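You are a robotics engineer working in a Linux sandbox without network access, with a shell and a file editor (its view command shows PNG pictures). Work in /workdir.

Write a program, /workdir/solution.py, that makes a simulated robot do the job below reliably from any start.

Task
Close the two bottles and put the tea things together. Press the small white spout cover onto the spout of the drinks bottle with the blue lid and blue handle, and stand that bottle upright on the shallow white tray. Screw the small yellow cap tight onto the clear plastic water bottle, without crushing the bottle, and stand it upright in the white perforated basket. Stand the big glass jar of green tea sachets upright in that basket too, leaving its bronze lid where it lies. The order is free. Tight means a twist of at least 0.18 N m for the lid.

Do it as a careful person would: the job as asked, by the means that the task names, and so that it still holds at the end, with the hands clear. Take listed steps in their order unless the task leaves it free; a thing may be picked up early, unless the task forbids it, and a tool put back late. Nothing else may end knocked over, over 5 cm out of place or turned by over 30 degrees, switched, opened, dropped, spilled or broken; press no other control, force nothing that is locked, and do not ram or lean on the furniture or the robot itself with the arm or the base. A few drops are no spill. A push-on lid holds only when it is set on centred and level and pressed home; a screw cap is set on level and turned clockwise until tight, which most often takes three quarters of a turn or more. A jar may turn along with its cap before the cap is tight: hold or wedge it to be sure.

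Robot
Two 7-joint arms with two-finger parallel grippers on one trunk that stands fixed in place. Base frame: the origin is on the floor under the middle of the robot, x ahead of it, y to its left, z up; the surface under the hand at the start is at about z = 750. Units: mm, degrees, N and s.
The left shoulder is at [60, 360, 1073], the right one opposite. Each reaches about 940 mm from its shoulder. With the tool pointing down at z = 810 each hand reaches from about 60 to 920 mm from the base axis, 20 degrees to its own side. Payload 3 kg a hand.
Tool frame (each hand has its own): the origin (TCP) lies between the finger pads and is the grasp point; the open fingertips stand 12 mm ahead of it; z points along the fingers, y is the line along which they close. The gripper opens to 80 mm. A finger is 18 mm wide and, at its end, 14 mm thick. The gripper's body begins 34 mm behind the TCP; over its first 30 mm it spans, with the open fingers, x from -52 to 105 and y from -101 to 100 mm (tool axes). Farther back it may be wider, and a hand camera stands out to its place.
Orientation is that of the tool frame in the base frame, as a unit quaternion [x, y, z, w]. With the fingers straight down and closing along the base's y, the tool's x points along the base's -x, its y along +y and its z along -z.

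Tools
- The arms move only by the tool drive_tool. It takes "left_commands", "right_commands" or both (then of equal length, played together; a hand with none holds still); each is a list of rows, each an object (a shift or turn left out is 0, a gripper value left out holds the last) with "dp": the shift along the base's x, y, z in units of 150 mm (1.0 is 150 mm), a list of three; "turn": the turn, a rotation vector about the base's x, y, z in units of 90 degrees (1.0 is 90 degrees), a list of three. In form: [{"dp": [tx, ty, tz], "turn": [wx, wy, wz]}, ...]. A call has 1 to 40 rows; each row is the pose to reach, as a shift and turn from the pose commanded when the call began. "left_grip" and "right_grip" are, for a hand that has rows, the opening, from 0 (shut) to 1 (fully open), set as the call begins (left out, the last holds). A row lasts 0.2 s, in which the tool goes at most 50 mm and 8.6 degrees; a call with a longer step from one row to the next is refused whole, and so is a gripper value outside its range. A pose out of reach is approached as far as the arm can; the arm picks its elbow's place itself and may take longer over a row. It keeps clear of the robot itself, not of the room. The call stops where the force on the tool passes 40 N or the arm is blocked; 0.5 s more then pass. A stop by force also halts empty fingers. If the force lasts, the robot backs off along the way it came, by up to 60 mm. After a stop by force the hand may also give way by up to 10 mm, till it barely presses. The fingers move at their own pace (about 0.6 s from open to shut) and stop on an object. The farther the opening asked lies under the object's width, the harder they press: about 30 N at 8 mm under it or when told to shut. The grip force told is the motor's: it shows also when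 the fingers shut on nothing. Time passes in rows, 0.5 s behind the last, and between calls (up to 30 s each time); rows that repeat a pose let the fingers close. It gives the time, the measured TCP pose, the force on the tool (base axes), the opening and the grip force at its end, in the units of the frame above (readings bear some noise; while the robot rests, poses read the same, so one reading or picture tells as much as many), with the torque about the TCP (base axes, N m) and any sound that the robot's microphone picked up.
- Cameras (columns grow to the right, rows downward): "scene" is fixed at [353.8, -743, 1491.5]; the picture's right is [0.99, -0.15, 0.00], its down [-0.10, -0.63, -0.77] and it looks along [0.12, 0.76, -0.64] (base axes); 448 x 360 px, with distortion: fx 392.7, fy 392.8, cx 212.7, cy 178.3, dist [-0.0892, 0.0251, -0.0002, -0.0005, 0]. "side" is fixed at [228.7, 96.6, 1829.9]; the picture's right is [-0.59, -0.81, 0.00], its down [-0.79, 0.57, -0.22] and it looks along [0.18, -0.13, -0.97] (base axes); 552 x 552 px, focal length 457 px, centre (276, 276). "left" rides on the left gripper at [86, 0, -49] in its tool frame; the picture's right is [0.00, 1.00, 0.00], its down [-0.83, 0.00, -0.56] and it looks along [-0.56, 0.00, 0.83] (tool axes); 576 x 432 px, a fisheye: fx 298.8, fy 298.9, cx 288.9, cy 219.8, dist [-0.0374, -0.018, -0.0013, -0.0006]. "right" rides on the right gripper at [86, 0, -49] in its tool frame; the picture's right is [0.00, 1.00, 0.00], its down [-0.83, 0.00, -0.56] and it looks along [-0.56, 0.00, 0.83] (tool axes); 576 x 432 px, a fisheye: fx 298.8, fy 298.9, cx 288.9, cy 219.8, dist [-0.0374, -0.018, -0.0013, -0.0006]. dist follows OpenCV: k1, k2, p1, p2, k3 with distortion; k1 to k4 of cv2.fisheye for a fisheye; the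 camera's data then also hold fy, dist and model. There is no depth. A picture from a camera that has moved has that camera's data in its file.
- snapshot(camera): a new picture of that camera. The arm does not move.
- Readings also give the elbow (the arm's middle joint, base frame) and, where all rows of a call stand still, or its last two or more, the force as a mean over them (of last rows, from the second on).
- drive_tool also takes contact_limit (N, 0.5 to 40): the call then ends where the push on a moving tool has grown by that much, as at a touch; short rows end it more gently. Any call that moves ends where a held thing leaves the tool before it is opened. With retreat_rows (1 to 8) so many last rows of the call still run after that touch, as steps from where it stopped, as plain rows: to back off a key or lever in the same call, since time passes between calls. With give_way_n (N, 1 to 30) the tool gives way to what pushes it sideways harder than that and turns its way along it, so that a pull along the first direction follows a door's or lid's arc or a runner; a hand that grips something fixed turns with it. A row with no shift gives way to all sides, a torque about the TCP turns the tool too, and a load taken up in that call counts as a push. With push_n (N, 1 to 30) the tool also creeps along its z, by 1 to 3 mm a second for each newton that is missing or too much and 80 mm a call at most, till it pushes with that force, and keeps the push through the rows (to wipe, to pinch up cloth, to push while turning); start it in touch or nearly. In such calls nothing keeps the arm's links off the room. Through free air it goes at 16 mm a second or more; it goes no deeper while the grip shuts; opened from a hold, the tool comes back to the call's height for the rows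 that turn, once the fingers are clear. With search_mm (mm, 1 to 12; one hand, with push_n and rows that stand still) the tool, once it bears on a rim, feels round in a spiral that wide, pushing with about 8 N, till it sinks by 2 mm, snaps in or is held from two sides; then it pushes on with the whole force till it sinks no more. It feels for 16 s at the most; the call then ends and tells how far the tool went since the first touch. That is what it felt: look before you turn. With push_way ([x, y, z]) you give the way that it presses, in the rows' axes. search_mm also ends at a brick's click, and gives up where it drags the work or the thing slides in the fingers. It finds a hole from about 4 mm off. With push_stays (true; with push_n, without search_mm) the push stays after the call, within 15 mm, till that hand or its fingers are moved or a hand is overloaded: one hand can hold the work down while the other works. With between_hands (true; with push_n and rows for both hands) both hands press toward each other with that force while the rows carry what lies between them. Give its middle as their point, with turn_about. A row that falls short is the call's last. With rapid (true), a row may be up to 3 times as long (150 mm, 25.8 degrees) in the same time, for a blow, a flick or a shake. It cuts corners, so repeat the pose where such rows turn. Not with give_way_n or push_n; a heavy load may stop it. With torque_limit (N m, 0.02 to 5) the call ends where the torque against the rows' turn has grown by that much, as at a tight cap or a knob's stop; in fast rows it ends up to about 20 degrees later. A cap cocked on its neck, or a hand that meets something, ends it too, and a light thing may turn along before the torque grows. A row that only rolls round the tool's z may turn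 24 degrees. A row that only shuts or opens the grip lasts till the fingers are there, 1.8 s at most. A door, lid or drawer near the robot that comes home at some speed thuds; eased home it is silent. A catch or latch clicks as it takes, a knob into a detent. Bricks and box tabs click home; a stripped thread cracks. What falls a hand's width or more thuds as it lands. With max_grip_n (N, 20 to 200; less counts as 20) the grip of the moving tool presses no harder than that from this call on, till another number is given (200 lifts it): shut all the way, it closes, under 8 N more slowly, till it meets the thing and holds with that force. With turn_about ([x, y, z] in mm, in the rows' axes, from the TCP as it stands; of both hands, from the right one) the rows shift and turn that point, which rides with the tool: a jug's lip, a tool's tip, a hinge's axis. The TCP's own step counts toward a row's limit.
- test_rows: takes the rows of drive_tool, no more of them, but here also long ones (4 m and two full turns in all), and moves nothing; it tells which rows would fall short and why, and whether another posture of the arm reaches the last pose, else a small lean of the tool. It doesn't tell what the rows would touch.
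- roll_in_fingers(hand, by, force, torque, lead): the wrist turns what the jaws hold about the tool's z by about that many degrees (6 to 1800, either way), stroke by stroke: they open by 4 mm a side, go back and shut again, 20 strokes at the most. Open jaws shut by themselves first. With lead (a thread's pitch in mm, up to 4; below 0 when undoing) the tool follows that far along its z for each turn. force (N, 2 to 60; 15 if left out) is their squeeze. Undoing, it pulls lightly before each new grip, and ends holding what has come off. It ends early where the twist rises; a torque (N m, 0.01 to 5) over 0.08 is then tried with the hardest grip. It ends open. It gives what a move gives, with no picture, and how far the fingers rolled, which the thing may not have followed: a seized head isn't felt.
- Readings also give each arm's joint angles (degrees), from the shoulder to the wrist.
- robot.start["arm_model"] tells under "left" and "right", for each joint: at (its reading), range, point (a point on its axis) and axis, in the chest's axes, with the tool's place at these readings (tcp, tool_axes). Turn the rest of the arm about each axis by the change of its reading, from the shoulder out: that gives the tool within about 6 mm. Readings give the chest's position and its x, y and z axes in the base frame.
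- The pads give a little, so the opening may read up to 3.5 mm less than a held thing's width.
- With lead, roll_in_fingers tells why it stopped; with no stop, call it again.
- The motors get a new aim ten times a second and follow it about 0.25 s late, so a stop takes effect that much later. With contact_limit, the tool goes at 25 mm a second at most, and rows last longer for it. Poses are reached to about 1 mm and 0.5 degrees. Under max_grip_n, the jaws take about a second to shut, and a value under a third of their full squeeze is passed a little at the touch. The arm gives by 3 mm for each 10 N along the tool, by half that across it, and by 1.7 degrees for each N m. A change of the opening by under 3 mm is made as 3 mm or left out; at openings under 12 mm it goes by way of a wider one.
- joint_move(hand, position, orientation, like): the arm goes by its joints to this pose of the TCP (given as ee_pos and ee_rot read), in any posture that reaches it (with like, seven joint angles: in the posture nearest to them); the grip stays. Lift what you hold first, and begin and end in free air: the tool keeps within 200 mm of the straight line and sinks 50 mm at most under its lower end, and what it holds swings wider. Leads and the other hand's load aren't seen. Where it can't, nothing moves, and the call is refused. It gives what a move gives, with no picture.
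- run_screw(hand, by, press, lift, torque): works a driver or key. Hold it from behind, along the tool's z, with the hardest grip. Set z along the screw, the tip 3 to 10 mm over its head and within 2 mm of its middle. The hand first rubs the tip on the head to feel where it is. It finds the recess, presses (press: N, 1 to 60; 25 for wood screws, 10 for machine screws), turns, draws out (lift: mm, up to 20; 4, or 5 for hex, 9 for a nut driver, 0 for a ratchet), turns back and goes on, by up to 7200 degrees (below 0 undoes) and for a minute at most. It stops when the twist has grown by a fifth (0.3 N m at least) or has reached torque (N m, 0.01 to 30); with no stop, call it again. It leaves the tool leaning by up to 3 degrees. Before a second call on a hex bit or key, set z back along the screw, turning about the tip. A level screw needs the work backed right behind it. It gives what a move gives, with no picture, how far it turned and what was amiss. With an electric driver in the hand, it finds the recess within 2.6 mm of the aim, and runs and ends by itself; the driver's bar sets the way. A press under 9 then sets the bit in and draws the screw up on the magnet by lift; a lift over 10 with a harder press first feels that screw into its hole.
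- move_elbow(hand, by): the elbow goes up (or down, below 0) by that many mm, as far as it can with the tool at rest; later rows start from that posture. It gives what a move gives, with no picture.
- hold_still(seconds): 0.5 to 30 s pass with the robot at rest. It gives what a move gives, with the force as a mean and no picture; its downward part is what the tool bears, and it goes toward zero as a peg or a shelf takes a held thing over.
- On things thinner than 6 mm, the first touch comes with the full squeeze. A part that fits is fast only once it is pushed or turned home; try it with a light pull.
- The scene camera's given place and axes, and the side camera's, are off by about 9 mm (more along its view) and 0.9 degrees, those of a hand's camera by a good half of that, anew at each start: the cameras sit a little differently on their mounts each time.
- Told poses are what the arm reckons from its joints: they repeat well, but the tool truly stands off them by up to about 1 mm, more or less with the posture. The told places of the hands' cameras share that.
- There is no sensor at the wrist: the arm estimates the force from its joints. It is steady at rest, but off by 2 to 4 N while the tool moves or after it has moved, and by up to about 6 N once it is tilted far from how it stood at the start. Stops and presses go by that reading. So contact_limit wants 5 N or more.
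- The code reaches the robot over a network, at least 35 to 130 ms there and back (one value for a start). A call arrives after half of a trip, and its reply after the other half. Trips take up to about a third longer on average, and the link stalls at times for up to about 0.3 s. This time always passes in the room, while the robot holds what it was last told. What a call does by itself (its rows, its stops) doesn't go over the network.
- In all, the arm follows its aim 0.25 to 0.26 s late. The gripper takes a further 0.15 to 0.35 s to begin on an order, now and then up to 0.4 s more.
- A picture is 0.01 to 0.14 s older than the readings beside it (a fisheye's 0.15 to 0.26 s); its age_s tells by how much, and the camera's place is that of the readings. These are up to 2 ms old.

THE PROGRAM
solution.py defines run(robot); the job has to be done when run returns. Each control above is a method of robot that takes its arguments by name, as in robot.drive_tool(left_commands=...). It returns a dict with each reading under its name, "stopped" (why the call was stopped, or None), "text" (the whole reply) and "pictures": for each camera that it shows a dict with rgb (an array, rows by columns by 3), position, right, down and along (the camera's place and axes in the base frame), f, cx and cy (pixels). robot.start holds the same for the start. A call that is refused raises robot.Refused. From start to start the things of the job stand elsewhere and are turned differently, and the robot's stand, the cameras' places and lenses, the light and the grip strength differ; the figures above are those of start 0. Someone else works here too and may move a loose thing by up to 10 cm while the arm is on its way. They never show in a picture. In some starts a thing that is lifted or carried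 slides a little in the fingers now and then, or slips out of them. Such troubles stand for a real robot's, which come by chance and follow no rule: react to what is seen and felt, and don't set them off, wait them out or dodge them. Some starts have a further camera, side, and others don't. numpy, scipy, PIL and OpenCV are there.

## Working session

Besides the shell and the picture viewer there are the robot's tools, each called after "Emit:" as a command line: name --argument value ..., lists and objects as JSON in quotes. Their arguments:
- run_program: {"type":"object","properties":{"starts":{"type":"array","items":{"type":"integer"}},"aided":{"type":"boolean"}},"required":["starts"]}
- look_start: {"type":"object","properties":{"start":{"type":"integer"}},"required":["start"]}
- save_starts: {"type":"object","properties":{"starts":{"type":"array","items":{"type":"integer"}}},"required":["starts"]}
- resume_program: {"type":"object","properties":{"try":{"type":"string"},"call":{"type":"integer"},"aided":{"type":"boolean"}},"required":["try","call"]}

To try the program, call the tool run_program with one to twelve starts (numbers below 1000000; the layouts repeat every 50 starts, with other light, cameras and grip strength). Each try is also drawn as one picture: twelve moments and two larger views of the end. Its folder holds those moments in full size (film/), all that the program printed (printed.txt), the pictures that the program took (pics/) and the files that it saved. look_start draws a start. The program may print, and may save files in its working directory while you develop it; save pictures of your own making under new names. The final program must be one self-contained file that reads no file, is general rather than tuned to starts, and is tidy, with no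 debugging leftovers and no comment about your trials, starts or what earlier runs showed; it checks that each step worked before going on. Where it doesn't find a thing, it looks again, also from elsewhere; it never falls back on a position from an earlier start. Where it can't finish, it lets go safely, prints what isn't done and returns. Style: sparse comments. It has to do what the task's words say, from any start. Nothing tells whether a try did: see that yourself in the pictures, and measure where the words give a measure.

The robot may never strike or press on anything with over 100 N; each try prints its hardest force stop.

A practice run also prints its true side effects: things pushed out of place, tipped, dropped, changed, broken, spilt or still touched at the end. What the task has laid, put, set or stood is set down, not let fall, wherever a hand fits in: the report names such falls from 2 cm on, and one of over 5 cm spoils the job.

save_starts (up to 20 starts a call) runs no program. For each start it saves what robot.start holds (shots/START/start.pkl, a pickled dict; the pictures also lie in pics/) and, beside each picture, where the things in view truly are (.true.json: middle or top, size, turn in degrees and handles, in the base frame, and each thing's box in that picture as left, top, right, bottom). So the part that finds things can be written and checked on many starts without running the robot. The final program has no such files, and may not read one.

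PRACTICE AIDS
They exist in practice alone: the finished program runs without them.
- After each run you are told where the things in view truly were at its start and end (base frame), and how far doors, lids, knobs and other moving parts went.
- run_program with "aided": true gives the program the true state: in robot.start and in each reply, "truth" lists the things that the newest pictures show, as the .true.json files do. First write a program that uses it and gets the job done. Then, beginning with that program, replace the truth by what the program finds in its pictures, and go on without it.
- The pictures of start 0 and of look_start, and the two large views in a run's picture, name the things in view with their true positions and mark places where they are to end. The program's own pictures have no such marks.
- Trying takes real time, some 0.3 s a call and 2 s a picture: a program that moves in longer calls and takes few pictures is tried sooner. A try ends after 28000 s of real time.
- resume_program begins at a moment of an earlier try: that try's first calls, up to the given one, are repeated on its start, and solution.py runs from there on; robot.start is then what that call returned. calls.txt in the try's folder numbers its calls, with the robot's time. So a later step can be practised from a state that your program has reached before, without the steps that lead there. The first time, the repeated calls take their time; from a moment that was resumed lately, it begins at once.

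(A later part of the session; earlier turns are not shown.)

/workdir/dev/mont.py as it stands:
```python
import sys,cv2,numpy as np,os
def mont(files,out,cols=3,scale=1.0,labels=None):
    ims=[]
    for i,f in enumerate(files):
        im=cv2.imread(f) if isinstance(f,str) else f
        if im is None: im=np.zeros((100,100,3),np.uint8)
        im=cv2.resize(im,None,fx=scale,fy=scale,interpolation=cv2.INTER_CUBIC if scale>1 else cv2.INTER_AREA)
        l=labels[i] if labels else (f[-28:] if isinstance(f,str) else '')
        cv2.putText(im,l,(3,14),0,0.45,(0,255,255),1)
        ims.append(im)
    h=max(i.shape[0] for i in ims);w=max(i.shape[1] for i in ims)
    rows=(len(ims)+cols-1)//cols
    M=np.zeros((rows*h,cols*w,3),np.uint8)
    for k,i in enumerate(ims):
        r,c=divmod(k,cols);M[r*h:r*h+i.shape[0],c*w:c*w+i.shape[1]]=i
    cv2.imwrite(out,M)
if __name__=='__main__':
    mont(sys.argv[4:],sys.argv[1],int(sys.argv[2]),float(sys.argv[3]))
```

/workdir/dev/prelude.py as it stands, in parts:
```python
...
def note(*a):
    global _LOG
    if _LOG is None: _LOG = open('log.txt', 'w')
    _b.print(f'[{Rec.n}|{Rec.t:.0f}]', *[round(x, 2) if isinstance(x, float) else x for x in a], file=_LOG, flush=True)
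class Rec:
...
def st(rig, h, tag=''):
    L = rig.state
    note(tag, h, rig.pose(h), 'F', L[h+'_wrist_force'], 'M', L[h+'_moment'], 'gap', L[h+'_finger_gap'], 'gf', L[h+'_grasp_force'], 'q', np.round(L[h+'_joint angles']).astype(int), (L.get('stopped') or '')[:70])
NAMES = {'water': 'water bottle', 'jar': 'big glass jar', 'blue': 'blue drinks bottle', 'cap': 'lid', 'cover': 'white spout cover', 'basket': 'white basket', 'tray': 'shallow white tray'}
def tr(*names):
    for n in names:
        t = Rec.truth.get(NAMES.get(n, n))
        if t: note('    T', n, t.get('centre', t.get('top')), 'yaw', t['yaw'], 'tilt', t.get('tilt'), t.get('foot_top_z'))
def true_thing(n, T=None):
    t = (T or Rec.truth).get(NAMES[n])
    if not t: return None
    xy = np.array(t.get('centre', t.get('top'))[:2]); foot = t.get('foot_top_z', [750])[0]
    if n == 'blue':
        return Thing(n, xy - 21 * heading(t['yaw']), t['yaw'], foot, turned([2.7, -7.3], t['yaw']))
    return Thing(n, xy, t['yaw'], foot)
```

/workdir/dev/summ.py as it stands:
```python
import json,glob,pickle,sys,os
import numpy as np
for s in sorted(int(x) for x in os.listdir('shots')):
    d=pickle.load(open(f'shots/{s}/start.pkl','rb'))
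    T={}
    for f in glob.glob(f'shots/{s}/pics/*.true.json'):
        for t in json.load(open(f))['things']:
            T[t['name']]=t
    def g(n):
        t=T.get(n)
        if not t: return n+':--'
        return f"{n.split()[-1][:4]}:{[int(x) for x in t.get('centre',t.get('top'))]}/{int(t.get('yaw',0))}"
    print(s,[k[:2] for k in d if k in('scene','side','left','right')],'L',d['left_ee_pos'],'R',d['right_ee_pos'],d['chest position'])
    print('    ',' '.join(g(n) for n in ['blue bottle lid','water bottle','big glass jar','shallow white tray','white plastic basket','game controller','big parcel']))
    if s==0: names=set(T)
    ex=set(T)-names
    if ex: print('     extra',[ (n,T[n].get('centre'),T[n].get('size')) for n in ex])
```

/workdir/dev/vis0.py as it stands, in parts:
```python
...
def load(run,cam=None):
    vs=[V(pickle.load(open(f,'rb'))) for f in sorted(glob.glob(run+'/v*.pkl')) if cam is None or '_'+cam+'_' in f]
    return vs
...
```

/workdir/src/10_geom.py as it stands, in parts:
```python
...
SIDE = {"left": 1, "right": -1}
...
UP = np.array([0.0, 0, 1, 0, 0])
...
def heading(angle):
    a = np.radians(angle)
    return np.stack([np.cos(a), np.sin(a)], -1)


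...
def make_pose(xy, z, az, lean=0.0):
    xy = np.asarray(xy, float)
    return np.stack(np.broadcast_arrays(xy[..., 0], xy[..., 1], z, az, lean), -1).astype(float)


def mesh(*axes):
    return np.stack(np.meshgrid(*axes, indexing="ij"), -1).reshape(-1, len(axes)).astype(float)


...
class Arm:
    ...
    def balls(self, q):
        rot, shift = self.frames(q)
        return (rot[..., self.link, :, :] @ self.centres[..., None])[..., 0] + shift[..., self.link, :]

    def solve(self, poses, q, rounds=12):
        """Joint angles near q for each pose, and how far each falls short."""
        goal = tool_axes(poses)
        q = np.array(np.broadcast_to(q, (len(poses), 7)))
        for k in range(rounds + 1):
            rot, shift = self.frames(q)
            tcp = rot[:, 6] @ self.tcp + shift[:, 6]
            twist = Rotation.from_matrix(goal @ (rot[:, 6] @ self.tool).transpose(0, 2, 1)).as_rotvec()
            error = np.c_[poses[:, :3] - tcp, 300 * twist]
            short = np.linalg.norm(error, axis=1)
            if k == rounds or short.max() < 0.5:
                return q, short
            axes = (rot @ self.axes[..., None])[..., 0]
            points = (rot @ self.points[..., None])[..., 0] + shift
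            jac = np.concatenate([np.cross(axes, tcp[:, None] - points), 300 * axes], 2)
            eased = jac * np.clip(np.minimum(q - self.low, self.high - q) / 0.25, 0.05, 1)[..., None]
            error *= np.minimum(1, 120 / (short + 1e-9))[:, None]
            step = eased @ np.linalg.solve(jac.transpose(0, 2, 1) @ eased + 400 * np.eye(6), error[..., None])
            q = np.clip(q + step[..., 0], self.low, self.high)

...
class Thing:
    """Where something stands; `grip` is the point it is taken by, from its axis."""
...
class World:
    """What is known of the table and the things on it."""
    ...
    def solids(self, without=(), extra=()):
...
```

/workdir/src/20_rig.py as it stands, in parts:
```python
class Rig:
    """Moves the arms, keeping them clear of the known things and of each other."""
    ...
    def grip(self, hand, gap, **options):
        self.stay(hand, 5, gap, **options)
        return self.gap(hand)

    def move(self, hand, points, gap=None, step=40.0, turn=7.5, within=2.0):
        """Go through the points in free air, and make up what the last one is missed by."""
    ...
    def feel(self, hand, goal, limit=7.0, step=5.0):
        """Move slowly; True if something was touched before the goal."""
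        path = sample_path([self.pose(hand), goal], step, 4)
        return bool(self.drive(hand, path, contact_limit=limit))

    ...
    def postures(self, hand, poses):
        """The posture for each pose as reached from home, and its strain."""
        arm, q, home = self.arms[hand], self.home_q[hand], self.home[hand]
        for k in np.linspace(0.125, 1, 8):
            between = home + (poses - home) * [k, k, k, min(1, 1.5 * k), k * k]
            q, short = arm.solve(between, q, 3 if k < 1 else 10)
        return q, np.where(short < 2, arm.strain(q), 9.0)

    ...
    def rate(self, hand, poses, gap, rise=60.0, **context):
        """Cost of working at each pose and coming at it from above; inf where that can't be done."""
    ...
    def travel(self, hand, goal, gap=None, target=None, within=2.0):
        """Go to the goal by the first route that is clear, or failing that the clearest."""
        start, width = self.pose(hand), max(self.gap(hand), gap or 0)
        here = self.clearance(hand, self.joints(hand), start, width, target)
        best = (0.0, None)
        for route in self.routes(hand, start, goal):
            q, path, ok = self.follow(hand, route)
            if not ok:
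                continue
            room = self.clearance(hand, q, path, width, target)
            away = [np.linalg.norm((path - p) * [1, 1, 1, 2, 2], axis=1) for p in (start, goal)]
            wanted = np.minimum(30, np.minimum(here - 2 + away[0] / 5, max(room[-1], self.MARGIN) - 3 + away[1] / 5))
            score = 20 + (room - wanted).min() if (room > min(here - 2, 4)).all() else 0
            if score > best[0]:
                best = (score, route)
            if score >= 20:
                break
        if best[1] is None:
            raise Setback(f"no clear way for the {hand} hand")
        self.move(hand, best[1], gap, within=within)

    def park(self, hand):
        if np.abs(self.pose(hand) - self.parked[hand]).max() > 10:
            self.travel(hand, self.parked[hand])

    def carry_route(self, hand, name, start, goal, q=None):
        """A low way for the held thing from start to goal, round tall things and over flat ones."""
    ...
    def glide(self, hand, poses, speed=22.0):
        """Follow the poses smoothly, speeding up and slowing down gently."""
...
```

View /workdir/start0/pics/000_side.png

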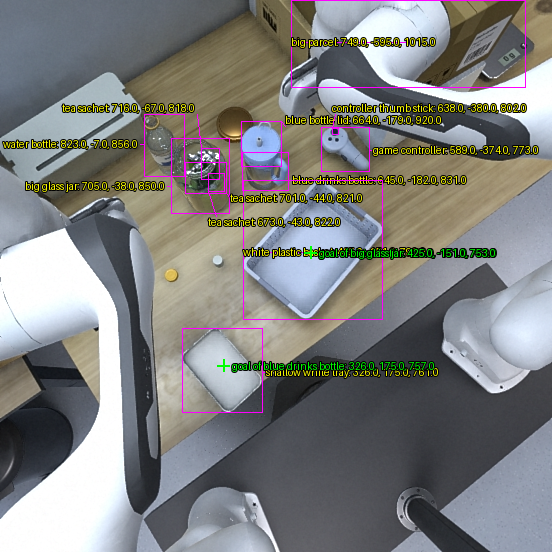

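```bash
cd /workdir && ls runs/008_start0 runs/008_start0/* | head -80; cat runs/008_start0/log.txt | cut -c1-220; python3 dev/summ.py | cut -c1-220 | grep -v "^[0-9]"
```

```text
runs/008_start0/calls.txt
runs/008_start0/film.png
runs/008_start0/log.txt
runs/008_start0/printed.txt
runs/008_start0/solution.py
runs/008_start0/v003_right_.pkl
runs/008_start0/v005_right_.pkl
runs/008_start0/v007_right_.pkl
runs/008_start0/v010_right_.pkl
runs/008_start0/v012_right_.pkl
runs/008_start0/v014_right_.pkl
runs/008_start0/v019_right_.pkl
runs/008_start0/v023_right_.pkl
runs/008_start0/v026_left_.pkl
runs/008_start0/v033_left_.pkl
runs/008_start0/v036_left_.pkl
runs/008_start0/v038_left_.pkl
runs/008_start0/v040_left_.pkl
runs/008_start0/v046_right_.pkl
runs/008_start0/v048_right_.pkl
runs/008_start0/v050_side_.pkl
runs/008_start0/v051_scene_.pkl

runs/008_start0:
calls.txt
film
film.png
log.txt
pics
printed.txt
solution.py
v003_right_.pkl
v005_right_.pkl
v007_right_.pkl
v010_right_.pkl
v012_right_.pkl
v014_right_.pkl
v019_right_.pkl
v023_right_.pkl
v026_left_.pkl
v033_left_.pkl
v036_left_.pkl
v038_left_.pkl
v040_left_.pkl
v046_right_.pkl
v048_right_.pkl
v050_side_.pkl
v051_scene_.pkl

runs/008_start0/film:
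00_0s.png
01_6s.png
02_17s.png
03_24s.png
04_31s.png
05_45s.png
06_53s.png
07_66s.png
08_77s.png
09_85s.png
10_92s.png
11_92s.png

runs/008_start0/pics:
000_left.json
000_left.png
000_right.json
000_right.png
000_scene.json
000_scene.png
000_side.json
000_side.png
004_right.json
004_right.png
006_right.json
006_right.png
009_right.json
009_right.png
012_right.json
012_right.png
[1|3] best [540.  40. 775.   0.   0.] 2.46 2
[4|9] down right [540.6  39.5 775.6   0.   -0. ] F [0.7, 0.2, 1.8] M [-0.1, 0.36, 0.08] gap 44.0 gf 0.1 q [ 28  40  11 108 -14  33  48] 
[6|11] shut right [540.8  39.6 774.9   0.   -0. ] F [0.2, 1.6, 0.9] M [-0.23, 0.32, 0.04] gap 23.1 gf 29.9 q [ 28  40  11 108 -14  33  49] 
[8|13] [ 661.4 -171.1  968.     0.     0. ]
[12|17]     T cover [661.0, -171.0, 966.0] yaw -90.0 tilt 0 [951.0, 982.0]
[13|20] touch right [ 661.6 -171.2  945.6    0.    -0. ] F [-0.6, -1.5, 0.9] M [0.04, -0.06, 0.0] gap 23.1 gf 30.3 q [ 10  22   8 108  -4  50  20] stopped in row 8 (right hand): the force on the tool changed by as muc
[14|20]     T cover [661.0, -171.0, 936.0] yaw -90.0 tilt 0 [921.0, 952.0]
[14|20]     T blue bottle lid [664.0, -178.0, 920.0] yaw -168.0 tilt 0 [897.0, 943.0]
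[15|22] push8 right [ 662.1 -171.2  945.4    0.     0.1] F [-2.2, -2.1, 8.1] M [0.03, -0.02, 0.0] gap 23.1 gf 29.6 q [ 10  22   8 108  -4  50  20] 
[15|22]     T cover [661.0, -171.0, 936.0] yaw -90.0 tilt 0 [921.0, 952.0]
[15|22]     T blue bottle lid [665.0, -178.0, 920.0] yaw -168.0 tilt 0 [897.0, 943.0]
[15|22] chest axes: [[1.0, 0.0, 0.0002], [0.0, 1.0, 0.0], [-0.0002, 0.0, 1.0]]
[16|24] push15 right [ 662.1 -170.9  945.4    0.     0.3] F [-2.6, -3.0, 14.1] M [-0.02, 0.01, -0.02] gap 23.1 gf 29.8 q [ 10  22   8 108  -4  50  20] 
[16|24]     T cover [662.0, -171.0, 936.0] yaw -90.0 tilt 0 [921.0, 952.0]
[16|24]     T blue bottle lid [665.0, -178.0, 920.0] yaw -168.0 tilt 0 [897.0, 943.0]
[16|24] chest axes: [[1.0, 0.0, 0.0003], [0.0, 1.0, 0.0], [-0.0003, 0.0, 1.0]]
[17|27] push22 right [ 662.9 -170.6  945.4    0.     0.3] F [-3.9, -3.1, 21.3] M [-0.06, 0.13, -0.03] gap 23.1 gf 30.0 q [ 10  22   8 108  -4  50  20] 
[17|27]     T cover [662.0, -170.0, 936.0] yaw -90.0 tilt 0 [921.0, 952.0]
[17|27]     T blue bottle lid [665.0, -177.0, 920.0] yaw -168.0 tilt 0 [897.0, 944.0]
[17|27] chest axes: [[1.0, 0.0, 0.0005], [0.0, 1.0, 0.0], [-0.0005, 0.0, 1.0]]
[18|29] push30 right [ 663.5 -170.1  944.5    0.     0.6] F [-5.9, -3.6, 30.1] M [-0.16, 0.06, -0.02] gap 23.1 gf 29.6 q [ 11  22   8 108  -4  50  20] 
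[18|29]     T cover [663.0, -170.0, 935.0] yaw -90.0 tilt 1 [920.0, 951.0]
[18|29]     T blue bottle lid [666.0, -177.0, 921.0] yaw -169.0 tilt 1 [897.0, 944.0]
[18|29] heard: snap
[20|31] open right [ 663.9 -170.2  944.     0.     0.7] F [-0.4, 0.2, 0.9] M [-0.19, 0.01, 0.03] gap 44.0 gf 0.1 q [ 11  22   7 108  -4  49  20] 
[23|34]     T cover [662.0, -171.0, 935.0] yaw -90.0 tilt 0 [920.0, 951.0]
[24|37] best [823.  -7. 957. -30.  20.] 1.85 27
[28|47] shut left [822.9  -7.  956.8 -30.1  20.1] F [0.4, 1.5, -0.5] M [-0.45, -0.07, 0.19] gap 26.0 gf 30.0 q [21 55  8 57 -6 48 -3] 
[28|47] [[823.   -7.  975.  -30.   20. ]
 [802.8  74.4 975.  -30.   20. ]
 [737.6 138.  975.  -30.   20. ]
 [648.1 192.  975.  -30.   20. ]
 [561.4 220.1 975.  -30.   20. ]
 [480.  200.  975.  -30.   20. ]] 711.47
[29|53] carried left [480.5 200.2 975.2 -30.   20.1] F [0.5, 1.2, -4.8] M [-0.11, 0.12, 0.03] gap 26.0 gf 29.2 q [  5 -15  18 157  22  18 -26] 
[29|53]     T water [480.0, 201.0, 875.0] yaw -68.0 tilt 0 [768.0, 982.0]
[30|55] set left [479.9 200.3 957.4 -30.   20. ] F [0.4, -0.1, -1.6] M [0.0, 0.14, 0.21] gap 26.0 gf 30.4 q [  6 -12  18 158  23  15 -27] stopped in row 5 (left hand): the force on the tool changed by as much
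[33|58]     T water [479.0, 201.0, 856.0] yaw -68.0 tilt 0 [750.0, 963.0]
[33|58] best [ 580.  150.  764. -210.    0.] inf 0
[39|69] shut left [ 581.6  149.3  801.9 -209.7   -0.3] F [0.9, 0.3, 1.2] M [-0.23, 0.13, -0.05] gap 29.0 gf 0.1 q [  15   29    6  124   -6   28 -183] stopped in row 1 (left hand): the arm was blocked; the commanded pose
[43|80] [inf 1.9 1.  1.  0.8 0.8 inf]
[44|85] hover right [478.3 150.8 990.4  89.9  80.1] F [-0.8, 2.4, 1.0] M [-0.11, 0.1, 0.08] gap 80.1 gf 0.1 q [151 -84 -98 129   3 -10 -92] 
[44|85] [[  43.2   19.3   -2.5  121.7  118.1   57.8 -145.3]]
[47|90] at right [479.4 195.8 869.9  90.1  79.9] F [-1.9, 0.6, -0.4] M [-0.03, 0.09, -0.08] gap 80.1 gf 0.1 q [ 161  -99  -98  114   40   -9 -141] 
[49|92] hold right [479.3 196.  870.   90.3  79.8] F [-1.0, 1.6, 0.5] M [-0.09, 0.1, -0.01] gap 61.4 gf 17.6 q [ 161  -99  -98  114   40   -8 -141] 
[50|92]     T water [479.0, 201.0, 857.0] yaw -68.0 tilt 0 [750.0, 963.0]
     lid:[664, -179, 920]/-168 bott:[823, -7, 856]/-68 jar:[705, -38, 850]/-90 tray:[326, 175, 761]/6 bask:[425, -151, 790]/-76 cont:[589, -374, 773]/-88 parc:[749, -595, 1015]/-93
     lid:[601, -55, 920]/-76 bott:[889, 114, 856]/24 jar:[755, -38, 850]/-90 tray:[470, 287, 761]/2 bask:[387, -120, 790]/84 game controller:-- big parcel:--
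     extra [('tall carton near short flap', [734.0, 569.0, 1276.0], None), ('biscuit tub', [867.0, 389.0, 966.0], [82.0, 82.0, 126.0]), ('tall open carton', [848.0, 553.0, 1091.0], [220.0, 335.0, 376.0]), ('tall carton i
     lid:[659, -200, 920]/-73 bott:[840, -15, 856]/6 jar:[705, -39, 850]/-90 tray:[319, 288, 761]/-55 bask:[388, -141, 790]/172 cont:[589, -374, 773]/-88 big parcel:--
     extra [('biscuit tub', [817.0, 389.0, 966.0], [82.0, 82.0, 126.0]), ('lid', [580.0, 150.0, 756.0], [32.0, 32.0, 13.0]), ('tall carton inner long flap', [776.0, 391.0, 1288.0], None)]
     lid:[727, -169, 920]/-116 bott:[772, 224, 856]/104 jar:[755, 11, 850]/-90 tray:[400, 336, 761]/128 bask:[488, -119, 790]/5 game controller:-- big parcel:--
     extra [('white spout cover', [590.0, 90.0, 765.0], [23.0, 23.0, 31.0]), ('lid', [630.0, 200.0, 756.0], [32.0, 32.0, 13.0]), ('tall carton inner long flap', [826.0, 441.0, 1288.0], None)]
     lid:[744, -274, 920]/-171 bott:[903, 141, 856]/-146 jar:[805, -89, 850]/-90 tray:[532, 232, 761]/-98 white plastic basket:-- game controller:-- big parcel:--
     extra [('white spout cover', [640.0, -10.0, 765.0], [23.0, 23.0, 31.0]), ('lid', [680.0, 100.0, 756.0], [32.0, 32.0, 13.0]), ('tall carton inner long flap', [876.0, 341.0, 1288.0], None), ('pink phone', [739.0, 251.
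     lid:[621, -210, 920]/146 bott:[777, 292, 856]/-155 jar:[655, 11, 850]/-90 tray:[330, 293, 761]/-90 white plastic basket:-- game controller:-- big parcel:--
     extra [('white spout cover', [490.0, 90.0, 765.0], [23.0, 23.0, 31.0]), ('lid', [530.0, 200.0, 756.0], [32.0, 32.0, 13.0]), ('tall carton inner long flap', [726.0, 441.0, 1288.0], None)]
     lid:[672, -280, 920]/21 bott:[750, 45, 856]/161 jar:[805, -88, 850]/-90 tray:[570, 253, 761]/-94 bask:[466, -420, 790]/-79 game controller:-- big parcel:--
     extra [('white spout cover', [640.0, -10.0, 765.0], [23.0, 23.0, 31.0]), ('lid', [680.0, 100.0, 756.0], [32.0, 32.0, 13.0]), ('tall carton inner long flap', [876.0, 341.0, 1288.0], None)]
     lid:[651, -180, 920]/10 bott:[864, 82, 856]/99 jar:[755, -38, 850]/-90 tray:[378, 292, 761]/65 bask:[388, -394, 790]/-85 game controller:-- big parcel:--
     extra [('tall carton inner long flap', [826.0, 391.0, 1288.0], None), ('red pen cap', [948.0, 385.0, 999.0], [14.0, 13.0, 42.0]), ('biscuit tub', [867.0, 389.0, 966.0], [82.0, 82.0, 126.0]), ('pink pen cap', [965.0,
     lid:[758, -171, 920]/-10 bott:[795, 169, 856]/-138 jar:[805, -38, 850]/-90 tray:[462, 331, 761]/-30 bask:[544, -173, 790]/-175 game controller:-- big parcel:--
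     extra [('lid', [680.0, 150.0, 756.0], [32.0, 32.0, 13.0]), ('tall carton inner long flap', [876.0, 391.0, 1288.0], None), ('pink phone', [739.0, 301.0, 755.0], [77.0, 160.0, 10.0]), ('biscuit tub', [917.0, 389.0, 96
     lid:[781, -305, 920]/134 bott:[925, 87, 856]/-98 jar:[805, -89, 850]/-90 tray:[506, 52, 761]/-100 bask:[560, -250, 790]/-90 cont:[689, -424, 773]/-88 big parcel:--
     extra [('white spout cover', [640.0, -10.0, 765.0], [23.0, 23.0, 31.0]), ('tall carton inner long flap', [876.0, 341.0, 1288.0], None)]
     lid:[736, -249, 920]/45 bott:[942, 230, 856]/-71 jar:[805, -38, 850]/-90 tray:[466, 161, 761]/-84 bask:[441, -198, 790]/-83 cont:[689, -374, 773]/-88 parc:[849, -595, 1015]/-93
     extra [('white spout cover', [640.0, 40.0, 765.0], [23.0, 23.0, 31.0]), ('lid', [680.0, 150.0, 756.0], [32.0, 32.0, 13.0])]
     lid:[703, -183, 920]/-123 bott:[813, 153, 856]/-93 jar:[705, -38, 850]/-90 tray:[460, 141, 761]/7 white plastic basket:-- game controller:-- parc:[749, -595, 1015]/-93
     extra [('clear pen holder', [897.0, 359.0, 947.0], [64.0, 62.0, 88.0]), ('red pen cap', [898.0, 385.0, 999.0], [14.0, 13.0, 42.0]), ('black marker cap', [922.0, 380.0, 1003.0], [19.0, 18.0, 42.0]), ('black marker', 
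     lid:[757, -194, 920]/124 bott:[931, 290, 856]/-98 jar:[805, 11, 850]/-90 tray:[533, 404, 761]/-41 bask:[439, -221, 790]/-79 game controller:-- big parcel:--
     extra [('lid', [680.0, 200.0, 756.0], [32.0, 32.0, 13.0]), ('tall carton inner long flap', [876.0, 441.0, 1288.0], None), ('red pen cap', [998.0, 435.0, 999.0], [14.0, 13.0, 42.0]), ('biscuit tub', [917.0, 439.0, 96
     lid:[787, -165, 920]/-121 bott:[820, 232, 856]/144 jar:[855, 12, 850]/-90 tray:[512, 145, 761]/-137 bask:[542, -82, 790]/-176 cont:[739, -324, 773]/-88 big parcel:--
     extra [('white spout cover', [690.0, 90.0, 765.0], [23.0, 23.0, 31.0]), ('lid', [730.0, 200.0, 756.0], [32.0, 32.0, 13.0]), ('pink phone', [789.0, 351.0, 755.0], [77.0, 160.0, 10.0]), ('biscuit tub', [967.0, 439.0, 
     lid:[788, -215, 920]/-62 bott:[907, 158, 856]/22 jar:[855, -38, 850]/-90 tray:[549, 251, 761]/-89 bask:[481, -339, 790]/-93 game controller:-- big parcel:--
     extra [('controller power button', [768.0, -371.0, 796.0], None), ('white spout cover', [690.0, 40.0, 765.0], [23.0, 23.0, 31.0]), ('lid', [730.0, 150.0, 756.0], [32.0, 32.0, 13.0])]
     lid:[719, -30, 920]/174 bott:[887, 160, 856]/103 jar:[855, 11, 850]/-90 tray:[507, 318, 761]/-82 bask:[521, -249, 790]/-84 game controller:-- big parcel:--
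     extra [('pink phone', [789.0, 351.0, 755.0], [77.0, 160.0, 10.0]), ('white spout cover', [690.0, 90.0, 765.0], [23.0, 23.0, 31.0]), ('lid', [730.0, 200.0, 756.0], [32.0, 32.0, 13.0])]
     lid:[740, -280, 920]/157 bott:[807, 30, 856]/-154 jar:[755, -88, 850]/-90 tray:[418, 217, 761]/-50 white plastic basket:-- game controller:-- big parcel:--
     extra [('white spout cover', [590.0, -10.0, 765.0], [23.0, 23.0, 31.0]), ('lid', [630.0, 100.0, 756.0], [32.0, 32.0, 13.0]), ('tall carton inner long flap', [826.0, 341.0, 1288.0], None), ('pink phone', [689.0, 251.
     lid:[783, -215, 920]/21 bott:[966, 300, 856]/-59 jar:[855, 11, 850]/-90 tray:[488, 304, 761]/59 bask:[610, -150, 790]/-90 game controller:-- big parcel:--
     lid:[652, -184, 920]/-38 bott:[866, -65, 856]/4 jar:[705, -39, 850]/-90 tray:[357, 145, 761]/69 white plastic basket:-- game controller:-- parc:[749, -595, 1015]/-93
     extra [('white spout cover', [540.0, 40.0, 765.0], [23.0, 23.0, 31.0]), ('lid', [580.0, 150.0, 756.0], [32.0, 32.0, 13.0]), ('tall carton inner long flap', [776.0, 391.0, 1288.0], None)]
     lid:[633, -270, 920]/-110 bott:[779, 160, 856]/64 jar:[655, -89, 850]/-90 tray:[392, 119, 761]/-59 white plastic basket:-- game controller:-- big parcel:--
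     extra [('tall carton inner long flap', [726.0, 341.0, 1288.0], None)]
     lid:[687, -263, 920]/-17 bott:[829, 36, 856]/-118 jar:[755, -89, 850]/-90 tray:[486, 181, 761]/-140 bask:[405, -237, 790]/83 cont:[639, -424, 773]/-88 parc:[799, -645, 1015]/-93
     extra [('tall carton near short flap', [734.0, 518.0, 1276.0], None), ('biscuit tub', [867.0, 339.0, 966.0], [82.0, 82.0, 126.0]), ('lid', [630.0, 100.0, 756.0], [32.0, 32.0, 13.0]), ('tall carton inner long flap', 
     lid:[701, -227, 920]/56 bott:[873, 110, 856]/92 jar:[805, -39, 850]/-90 tray:[443, 70, 761]/-116 bask:[467, -229, 790]/77 game controller:-- big parcel:--
     extra [('white spout cover', [640.0, 40.0, 765.0], [23.0, 23.0, 31.0]), ('lid', [680.0, 150.0, 756.0], [32.0, 32.0, 13.0]), ('tall carton inner long flap', [876.0, 391.0, 1288.0], None), ('pink phone', [739.0, 301.0
     lid:[664, -237, 920]/60 bott:[806, 238, 856]/1 jar:[705, -39, 850]/-90 tray:[415, 281, 761]/12 white plastic basket:-- game controller:-- big parcel:--
     extra [('tall carton inner long flap', [776.0, 391.0, 1288.0], None), ('clear pen holder', [897.0, 359.0, 947.0], [64.0, 62.0, 88.0]), ('red pen cap', [898.0, 385.0, 999.0], [14.0, 13.0, 42.0]), ('black marker cap',
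     lid:[718, -245, 920]/-90 bott:[823, 135, 856]/167 jar:[805, -89, 850]/-90 tray:[549, 235, 761]/97 bask:[462, -370, 790]/-87 game controller:-- big parcel:--
     extra [('tall carton inner long flap', [876.0, 341.0, 1288.0], None), ('red pen cap', [998.0, 335.0, 999.0], [14.0, 13.0, 42.0]), ('tall open carton', [898.0, 502.0, 1091.0], [220.0, 335.0, 376.0]), ('biscuit tub', 
     lid:[617, -157, 920]/-110 bott:[746, 230, 856]/169 jar:[655, 11, 850]/-90 tray:[294, 149, 761]/-19 white plastic basket:-- game controller:-- big parcel:--
     extra [('controller power button', [568.0, -321.0, 796.0], None), ('controller menu button', [579.0, -309.0, 796.0], None), ('biscuit tub', [767.0, 439.0, 966.0], [82.0, 82.0, 126.0])]
     lid:[760, -187, 920]/-55 bott:[800, 195, 856]/69 jar:[805, -38, 850]/-90 tray:[533, 234, 761]/-12 bask:[458, -155, 790]/-81 cont:[689, -374, 773]/-88 big parcel:--
     lid:[625, -256, 920]/5 bott:[776, 179, 856]/167 jar:[655, -89, 850]/-90 tray:[378, 234, 761]/50 bask:[388, -195, 790]/171 game controller:-- big parcel:--
     extra [('white spout cover', [490.0, -10.0, 765.0], [23.0, 23.0, 31.0]), ('biscuit tub', [767.0, 339.0, 966.0], [82.0, 82.0, 126.0]), ('lid', [530.0, 100.0, 756.0], [32.0, 32.0, 13.0]), ('tall carton inner long flap
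     lid:[746, -271, 920]/82 bott:[733, 201, 856]/69 jar:[755, -39, 850]/-90 tray:[437, 241, 761]/-54 bask:[422, -219, 790]/105 cont:[639, -374, 773]/-88 parc:[799, -595, 1015]/-93
     lid:[702, -166, 920]/-75 bott:[696, -41, 856]/-145 jar:[855, -38, 850]/-90 tray:[525, 26, 761]/62 bask:[506, -353, 790]/-77 cont:[739, -374, 773]/-88 parc:[899, -595, 1015]/-93
     extra [('white spout cover', [690.0, 40.0, 765.0], [23.0, 23.0, 31.0]), ('lid', [730.0, 150.0, 756.0], [32.0, 32.0, 13.0]), ('big white box', [791.0, -585.0, 827.0], [280.0, 215.0, 155.0])]
     lid:[538, -142, 920]/-23 bott:[731, 170, 856]/131 jar:[655, 11, 850]/-90 tray:[335, 142, 761]/48 bask:[307, -141, 790]/-113 cont:[539, -324, 773]/-88 big parcel:--
```

```bash
cd /workdir && python3 - <<'E'
s=open('src/20_rig.py').read()
s=s.replace("""        best = (0.0, None)
        for route in self.routes""","""        usual = self.postures(hand, goal[None])[0][0]
        best = (0.0, None)
        for route in self.routes""")
s=s.replace("""            score = 20 + (room - wanted).min() if (room > min(here - 2, 4)).all() else 0
""","""            score = 20 + (room - wanted).min() if (room > min(here - 2, 4)).all() else 0
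            if self.arms[hand].elbow_shift(q[-1], usual) > 130:
                score /= 10
""")
open('src/20_rig.py','w').write(s)
s=open('src/10_geom.py').read()
s=s.replace("""    def solve(self, poses""","""    def elbow_shift(self, q, other):
        a, b = (self.balls(p)[self.link == 3].mean(0) for p in (q, other))
        return np.linalg.norm(a - b)

    def solve(self, poses""")
open('src/10_geom.py','w').write(s)
E
cat > dev/e7.py <<'E'
def run(robot):
    robot=Rec(robot); w=World(); w.corner=np.array([240,445.]); rig=Rig(robot,w)
    snap=lambda c: robot.snapshot(camera=c)
    for n in NAMES:
        t=true_thing(n)
        if t: w.things[n]=t
    w.things['cap']=Thing('cap',[580,150]); w.things['cover']=Thing('cover',[540,40])
    def best(h,xy,z,gap,target,leans=(0,),**kw):
        c=mesh(np.arange(-210,100,15)*SIDE[h],leans); P=make_pose(xy,z,c[:,0],c[:,1]); cost=rig.rate(h,P,gap,target=target,**kw)+abs(c[:,1])/15+abs(c[:,0]+30*SIDE[h])/150
        note('best',P[cost.argmin()],cost.min(),np.isfinite(cost).sum()); assert np.isfinite(cost.min()); return P[cost.argmin()]
    rig.park('right'); h='left'; W=np.array([470,290.])
    g=best(h,w.things['water'].xy,957,56,'water',leans=np.arange(-40,41,10)); rig.travel(h,g+UP*60,56); rig.feel(h,g); rig.grip(h,0); st(rig,h,'shut')
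    e=np.r_[W,g[2:]]; P,c=rig.carry_route(h,'water',g,e); rig.glide(h,P); st(rig,h,'carried'); rig.feel(h,e-UP*3,6); st(rig,h,'set'); rig.grip(h,56); rig.move(h,e+UP*60); snap(h); tr('water')
    w.things['water']=true_thing('water'); W=w.things['water'].xy
    g=best(h,[580,150],764,52,'cap'); rig.travel(h,g+UP*70,52); rig.feel(h,g); rig.grip(h,0); st(rig,h,'shut'); rig.move(h,g+UP*60); w.things.pop('cap'); rig.travel(h,make_pose(W+[0,50],1100,-30))
    h='right'; az=np.arange(60,130,10); P=make_pose(W-3*heading(az),870,az,80); note(rig.rate(h,P,80,solids=w.solids(['water'])))
    g=P[3]; back=np.r_[-45*heading(g[3]),0,0,0]
    rig.travel(h,g+back+UP*60,80); st(rig,h,'hover'); note(np.degrees(rig.postures(h,(g+back+UP*60)[None])[0])); rig.move(h,g+back); rig.feel(h,g); st(rig,h,'at')
    rig.grip(h,0,max_grip_n=20); st(rig,h,'hold'); snap(h); tr('water'); W=true_thing('water').xy
    h='left'; g=make_pose(W,977,-130); rig.move(h,g+UP*60); snap(h); tr('water','cap'); rig.move(h,g+UP*5,within=0.6); snap(h); snap('right'); tr('water','cap'); st(rig,h,'above')
    note(Rec.truth.keys())
E
cat > dev/mk.sh <<'E'
#!/bin/bash
cd /workdir; cat src/*.py dev/prelude.py $1 > solution.py; python3 -c "import ast;ast.parse(open('solution.py').read())"
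E
chmod +x dev/mk.sh; dev/mk.sh dev/e7.py
```

```text
(no output)
```

Emit:
run_program --starts '[0]' --aided true

```text
start 0: the program ran to its end; ended at 54 s after 24 calls; force stops 0; side effects: spare water is still touched; spare water/cap is still touched; picture: runs/009_start0/film.png
truly, at the start (base frame, mm): blue bottle lid middle [664.0, -179.0, 920.0], turned -168.0 degrees; water bottle middle [823.0, -7.0, 856.0], turned -68.0 degrees; blue drinks bottle middle [645.0, -182.0, 831.0], turned -168.0 degrees; shallow white tray middle [326.0, 175.0, 761.0], turned 6.0 degrees; white basket top [425.0, -151.0, 753.0], turned -76.0 degrees; big glass jar middle [705.0, -38.0, 850.0], turned -90.0 degrees; green bag of rice crackers middle [746.0, -520.0, 1145.0], turned -88.0 degrees; controller thumb stick middle [638.0, -380.0, 802.0], turned to 0.0 degrees (shut 0.0, open 22.0); controller grip button middle [579.0, -368.0, 770.0], slid to -0.0 (shut 0.0, open 3.0); game controller middle [589.0, -374.0, 773.0], turned -88.0 degrees; biscuit tub lid middle [817.0, 389.0, 1025.0], turned -90.0 degrees; white plastic basket middle [425.0, -151.0, 790.0], turned -76.0 degrees; tea sachet middle [673.0, -43.0, 822.0], turned -79.0 degrees; tea sachet middle [716.0, -67.0, 818.0], turned 31.0 degrees; big parcel middle [749.0, -595.0, 1015.0], turned -93.0 degrees; tea sachet middle [701.0, -44.0, 821.0], turned 79.0 degrees
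truly, at the end (base frame, mm): blue bottle lid middle [664.0, -179.0, 920.0], turned -168.0 degrees; water bottle middle [469.0, 290.0, 857.0], turned -68.0 degrees; blue drinks bottle middle [645.0, -182.0, 831.0], turned -168.0 degrees; shallow white tray middle [326.0, 175.0, 761.0], turned 6.0 degrees; white basket top [425.0, -151.0, 753.0], turned -76.0 degrees; big glass jar middle [705.0, -38.0, 850.0], turned -90.0 degrees; lid middle [469.0, 291.0, 974.0], turned -175.0 degrees; pink phone middle [639.0, 301.0, 755.0], turned -87.0 degrees; phone side key middle [649.0, 341.0, 754.0], slid to -0.0 (shut 0.0, open 1.0); white spout cover middle [540.0, 40.0, 765.0], turned -90.0 degrees; biscuit tub middle [817.0, 389.0, 966.0], turned -90.0 degrees; biscuit tub lid middle [817.0, 389.0, 1025.0], turned -90.0 degrees; low brown carton middle [741.0, 533.0, 826.0], turned -96.0 degrees; tea sachet middle [662.0, -27.0, 819.0], turned 79.0 degrees; tea sachet middle [698.0, -6.0, 818.0], turned -154.0 degrees; tea sachet middle [673.0, -43.0, 822.0], turned -79.0 degrees
truly, parts that move: controller thumb stick turns from 0 (shut) to 22 (open) degrees: 0 at the start, 0 to 0 on the way, 0 at the end; controller grip button slides from 0 (shut) to 3 (open) mm: -0 at the start, -0 to -0 on the way, -0 at the end; tall carton inner long flap turns from 0 (shut) to 175 (open) degrees: 168.3 at the start, 168.3 to 168.3 on the way, 168.3 at the end; phone side key slides from 0 (shut) to 1 (open) mm: -0 at the start, -0 to -0 on the way, -0 at the end
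```

```bash
cd /workdir && cut -c1-260 runs/009_start0/log.txt; cat runs/009_start0/calls.txt | tail -8 | cut -c1-150; cat > dev/show.py <<'E'
import sys; sys.path.insert(0,'/workdir/dev')
import pickle,cv2,glob
from mont import mont
out,cols,scale=sys.argv[1],int(sys.argv[2]),float(sys.argv[3])
fs=sys.argv[4:]
mont([cv2.imdecode(pickle.load(open(f,'rb'))['png'],1) if f.endswith('pkl') else f for f in fs],out,cols,scale,[f[-34:-4] for f in fs])
E
python3 dev/show.py view/a.png 3 0.9 runs/009_start0/v*.pkl runs/009_start0/film/11*
```

```text
[1|2] best [823.  -7. 957. -30.  20.] 1.85 27
[4|11] shut left [823.   -6.3 957.1 -30.   20.1] F [0.4, 0.6, -0.4] M [-0.03, -0.04, 0.16] gap 26.0 gf 29.2 q [ 18  56  12  57 -10  49  -1] 
[5|17] carried left [469.7 289.5 974.5 -30.1  20. ] F [1.0, 1.3, -3.9] M [-0.23, 0.11, 0.08] gap 26.0 gf 30.0 q [ -5 -21  17 161  33  23 -47] 
[6|19] set left [470.3 290.7 957.4 -30.1  20. ] F [0.9, 1.3, -2.5] M [-0.19, 0.15, 0.1] gap 26.0 gf 30.1 q [ -4 -17  17 162  35  19 -49] stopped in row 5 (left hand): the force on the tool changed by as much
[9|22]     T water [469.0, 290.0, 856.0] yaw -68.0 tilt 0 [750.0, 963.0]
[9|22] best [580. 150. 764. -45.   0.] 0.35 20
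[12|31] shut left [580.1 149.6 764.4 -45.   -0.3] F [-0.8, -0.1, -0.6] M [-0.05, -0.1, 0.02] gap 30.8 gf 29.8 q [  0  36  20 122 -26  26  -5] 
[14|36] [inf inf 0.8 0.8 0.8 0.8 0.8]
[15|42] hover right [468.6 241.8 929.9  90.1  80. ] F [-0.5, 2.1, -0.2] M [-0.07, 0.19, 0.1] gap 80.1 gf 0.1 q [  61   35  -14  108  129   58 -145] 
[15|42] [[  31.9   35.8   19.   106.3  121.    46.4 -153.7]]
[17|46] at right [468.7 286.8 869.9  90.   80. ] F [-0.8, 1.2, 1.4] M [-0.27, -0.06, 0.08] gap 80.1 gf 0.1 q [  62   46  -13   97  134   58 -147] 
[18|48] hold right [469.2 286.8 870.4  90.   80. ] F [0.0, 1.4, 1.4] M [-0.27, -0.03, 0.12] gap 61.4 gf 16.6 q [  62   46  -13   97  134   58 -146] 
[19|48]     T water [469.0, 290.0, 857.0] yaw -68.0 tilt 0 [750.0, 963.0]
[21|52]     T water [469.0, 290.0, 857.0] yaw -68.0 tilt 0 [750.0, 963.0]
[21|52]     T cap [470.0, 290.0, 1030.0] yaw -175.0 tilt 0 [1023.0, 1036.0]
[24|54]     T water [469.0, 290.0, 857.0] yaw -68.0 tilt 0 [750.0, 963.0]
[24|54]     T cap [469.0, 291.0, 974.0] yaw -175.0 tilt 0 [967.0, 980.0]
[24|54] above left [ 468.8  290.2  981.5 -129.9    0.2] F [0.2, -0.1, 0.5] M [-0.13, 0.04, 0.17] gap 30.8 gf 30.1 q [   3  -16    7  150    3   46 -122] 
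[24|54] dict_keys(['blue bottle lid', 'water bottle', 'blue drinks bottle', 'shallow white tray', 'white basket', 'big glass jar', 'green bag of rice crackers', 'controller thumb stick', 'controller grip button', 'game controller', 'biscuit tub lid', 'white pl
17 45.8 s drive_tool
18 48.5 s drive_tool
19 48.6 s snapshot
20 52.2 s drive_tool
21 52.3 s snapshot
22 53.6 s drive_tool
23 53.7 s snapshot
24 53.8 s snapshot
```

View /workdir/view/a.png

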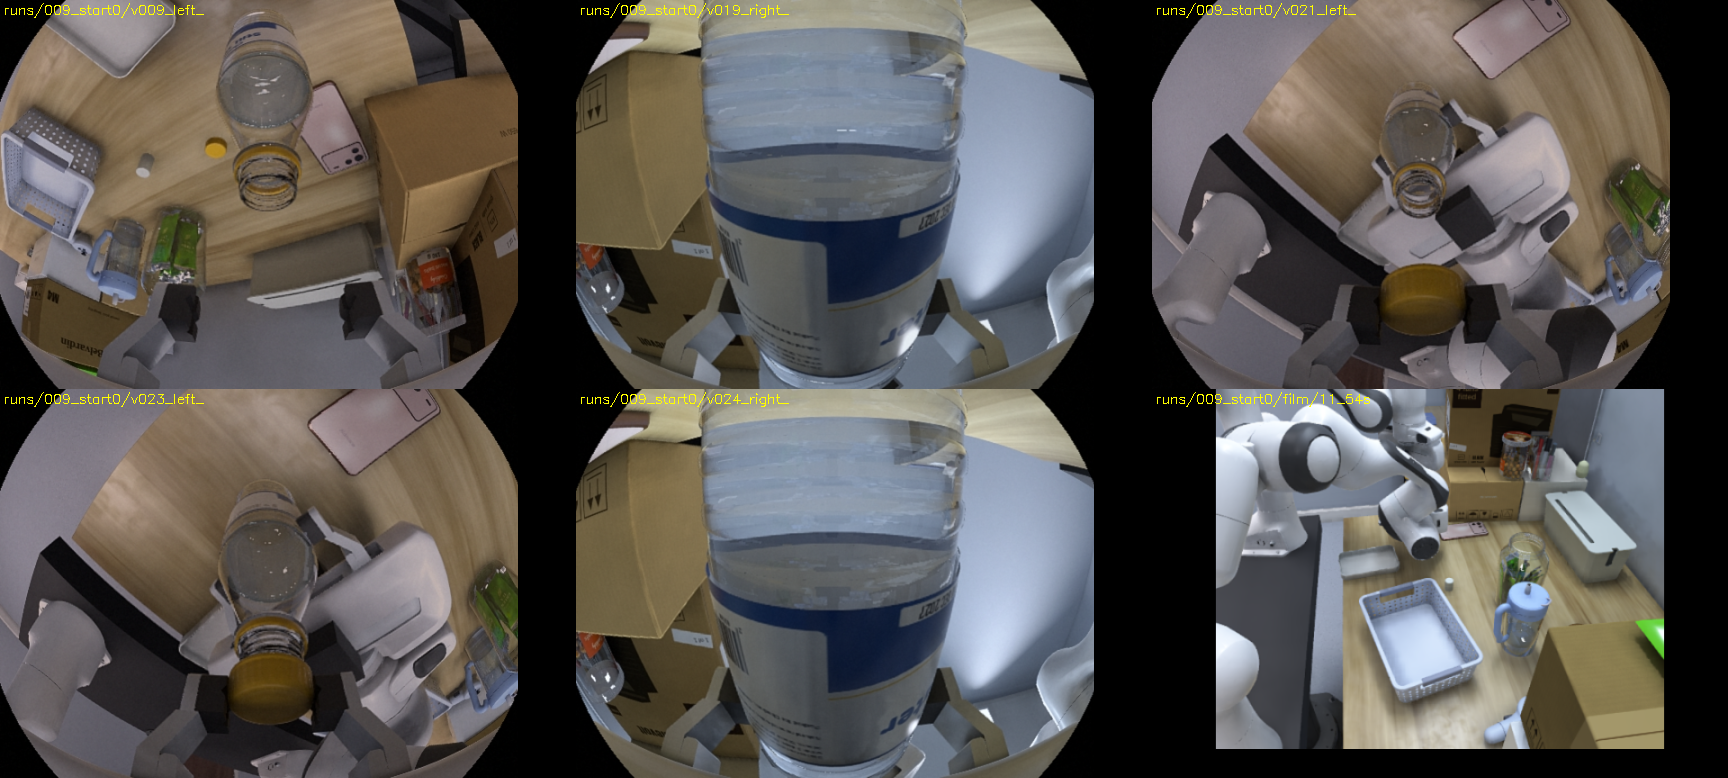

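```bash
cd /workdir && cat > dev/e8.py <<'E'
def run(robot):
    raw=robot; robot=Rec(robot)
    note([k for k in robot.start])
    snap=lambda c: robot.snapshot(camera=c)
    def S(r,tag):
        h='left'; note(tag,r[h+'_ee_pos'],'az',round(float(Rotation.from_quat(r[h+'_ee_rot']).as_euler('zyx',degrees=True)[0]),1),'F',r[h+'_wrist_force'],'M',r[h+'_moment'],'gap',r[h+'_finger_gap'],'| R F',r['right_wrist_force'],r['right_moment'],r['right_finger_gap'],r['stopped']); 
        note('   ',[l for l in r['text'].split('\n') if not l.startswith(('left_','right_','chest','t:'))]); snap('left'); tr('water','cap')
    r=robot.drive_tool(left_commands=[{'dp':[0,0,-k*2/150]} for k in range(1,13)],contact_limit=5); S(r,'touch')
    r=robot.drive_tool(left_commands=[{'dp':[0,0,0]}]*6,push_n=6); S(r,'push')
    r=robot.roll_in_fingers(hand='left',by=720,force=15,torque=0.3,lead=3); S(r,'roll'); snap('right')
E
dev/mk.sh dev/e8.py
```

```text
(no output)
```

Emit:
resume_program --try "009_start0" --call 24 --aided true

```text
start 0: the program ran to its end; ended at 94 s after 7 calls; force stops 0; side effects: spare water is still touched; picture: runs/010_start0/film.png
truly, at the start (base frame, mm): blue bottle lid middle [664.0, -179.0, 920.0], turned -168.0 degrees; water bottle middle [823.0, -7.0, 856.0], turned -68.0 degrees; blue drinks bottle middle [645.0, -182.0, 831.0], turned -168.0 degrees; shallow white tray middle [326.0, 175.0, 761.0], turned 6.0 degrees; white basket top [425.0, -151.0, 753.0], turned -76.0 degrees; big glass jar middle [705.0, -38.0, 850.0], turned -90.0 degrees; green bag of rice crackers middle [746.0, -520.0, 1145.0], turned -88.0 degrees; controller thumb stick middle [638.0, -380.0, 802.0], turned to 0.0 degrees (shut 0.0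, open 22.0); controller grip button middle [579.0, -368.0, 770.0], slid to -0.0 (shut 0.0, open 3.0); game controller middle [589.0, -374.0, 773.0], turned -88.0 degrees; biscuit tub lid middle [817.0, 389.0, 1025.0], turned -90.0 degrees; white plastic basket middle [425.0, -151.0, 790.0], turned -76.0 degrees; tea sachet middle [673.0, -43.0, 822.0], turned -79.0 degrees; tea sachet middle [716.0, -67.0, 818.0], turned 31.0 degrees; big parcel middle [749.0, -595.0, 1015.0], turned -93.0 degrees; tea sachet middle [701.0, -44.0, 821.0], turned 79.0 degrees
truly, at the end (base frame, mm): blue bottle lid middle [664.0, -179.0, 920.0], turned -168.0 degrees; water bottle middle [469.0, 291.0, 857.0], turned -75.0 degrees; blue drinks bottle middle [645.0, -182.0, 831.0], turned -168.0 degrees; shallow white tray middle [326.0, 175.0, 761.0], turned 6.0 degrees; white basket top [425.0, -151.0, 753.0], turned -76.0 degrees; big glass jar middle [705.0, -38.0, 850.0], turned -90.0 degrees; lid middle [469.0, 291.0, 960.0], turned -91.0 degrees; pink phone middle [639.0, 301.0, 755.0], turned -87.0 degrees; white spout cover middle [540.0, 40.0, 765.0], turned -90.0 degrees; biscuit tub middle [817.0, 389.0, 966.0], turned -90.0 degrees; biscuit tub lid middle [817.0, 389.0, 1025.0], turned -90.0 degrees; low brown carton middle [741.0, 533.0, 826.0], turned -96.0 degrees; tea sachet middle [662.0, -27.0, 819.0], turned 79.0 degrees; tea sachet middle [698.0, -6.0, 818.0], turned -154.0 degrees; tea sachet middle [673.0, -43.0, 822.0], turned -79.0 degrees; tea sachet middle [701.0, -44.0, 821.0], turned 79.0 degrees
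truly, parts that move: controller thumb stick turns from 0 (shut) to 22 (open) degrees: 0 at the start, 0 to 0 on the way, 0 at the end; controller grip button slides from 0 (shut) to 3 (open) mm: -0 at the start, -0 to -0 on the way, -0 at the end; phone side key slides from 0 (shut) to 1 (open) mm: -0 at the start, -0 to -0 on the way, -0 at the end
```

```bash
cd /workdir && cut -c1-700 runs/010_start0/log.txt; python3 dev/show.py view/a.png 2 1.0 runs/010_start0/v*.pkl
```

```text
[0|54] ['stopped', 'text', 't', 'left_ee_pos', 'left_ee_rot', 'left_wrist_force', 'left_moment', 'left_finger_gap', 'left_grasp_force', 'left_joint angles', 'left_elbow', 'right_ee_pos', 'right_ee_rot', 'right_wrist_force', 'right_moment', 'right_finger_gap', 'right_grasp_force', 'right_joint angles', 'right_elbow', 'chest position', 'chest axes', 'taken', 'truth', 'pictures', 'arm_model']
[1|56] touch [468.5, 290.2, 971.0] az -50.1 F [-1.7, -0.3, 2.0] M [-0.12, -0.29, 0.12] gap 30.8 | R F [-0.4, 2.1, 1.3] [-0.19, 0.04, 0.12] 61.4 stopped in row 7 (left hand): the force on the tool changed by as much as was asked; the commanded pose now lies on the row's line, as far along as the tool got
[1|56]     ["left joints allow a turn about the tool's z of: [90.0, -280.0]", "stopped in row 7 (left hand): the force on the tool changed by as much as was asked; the commanded pose now lies on the row's line, as far along as the tool got"]
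[2|56]     T water [469.0, 290.0, 857.0] yaw -68.0 tilt 0 [750.0, 963.0]
[2|56]     T cap [469.0, 290.0, 963.0] yaw -175.0 tilt 0 [956.0, 970.0]
[3|58] push [468.8, 289.8, 970.9] az -50.1 F [-2.6, -0.1, 6.9] M [-0.07, -0.21, 0.09] gap 30.8 | R F [0.5, 1.9, 1.4] [-0.15, 0.09, 0.12] 61.4 None
[3|58]     ["left joints allow a turn about the tool's z of: [90.0, -280.0]"]
[4|58]     T water [469.0, 290.0, 857.0] yaw -68.0 tilt 0 [750.0, 963.0]
[4|58]     T cap [469.0, 290.0, 963.0] yaw -175.0 tilt 0 [956.0, 970.0]
[5|93] roll [469.2, 290.2, 968.0] az -139.3 F [0.3, 0.8, 0.8] M [-0.28, -0.08, 0.14] gap 47.7 | R F [-0.2, 1.3, 0.0] [-0.06, 0.05, 0.19] 60.1 the twist at the wrist rose to the torque asked for
[5|93]     ['fingers rolled: 254.0', 'strokes: 4', 'stopped: the twist at the wrist rose to the torque asked for']
[6|93]     T water [469.0, 291.0, 857.0] yaw -75.0 tilt 0 [750.0, 963.0]
[6|93]     T cap [469.0, 291.0, 960.0] yaw -91.0 tilt 0 [954.0, 967.0]
```

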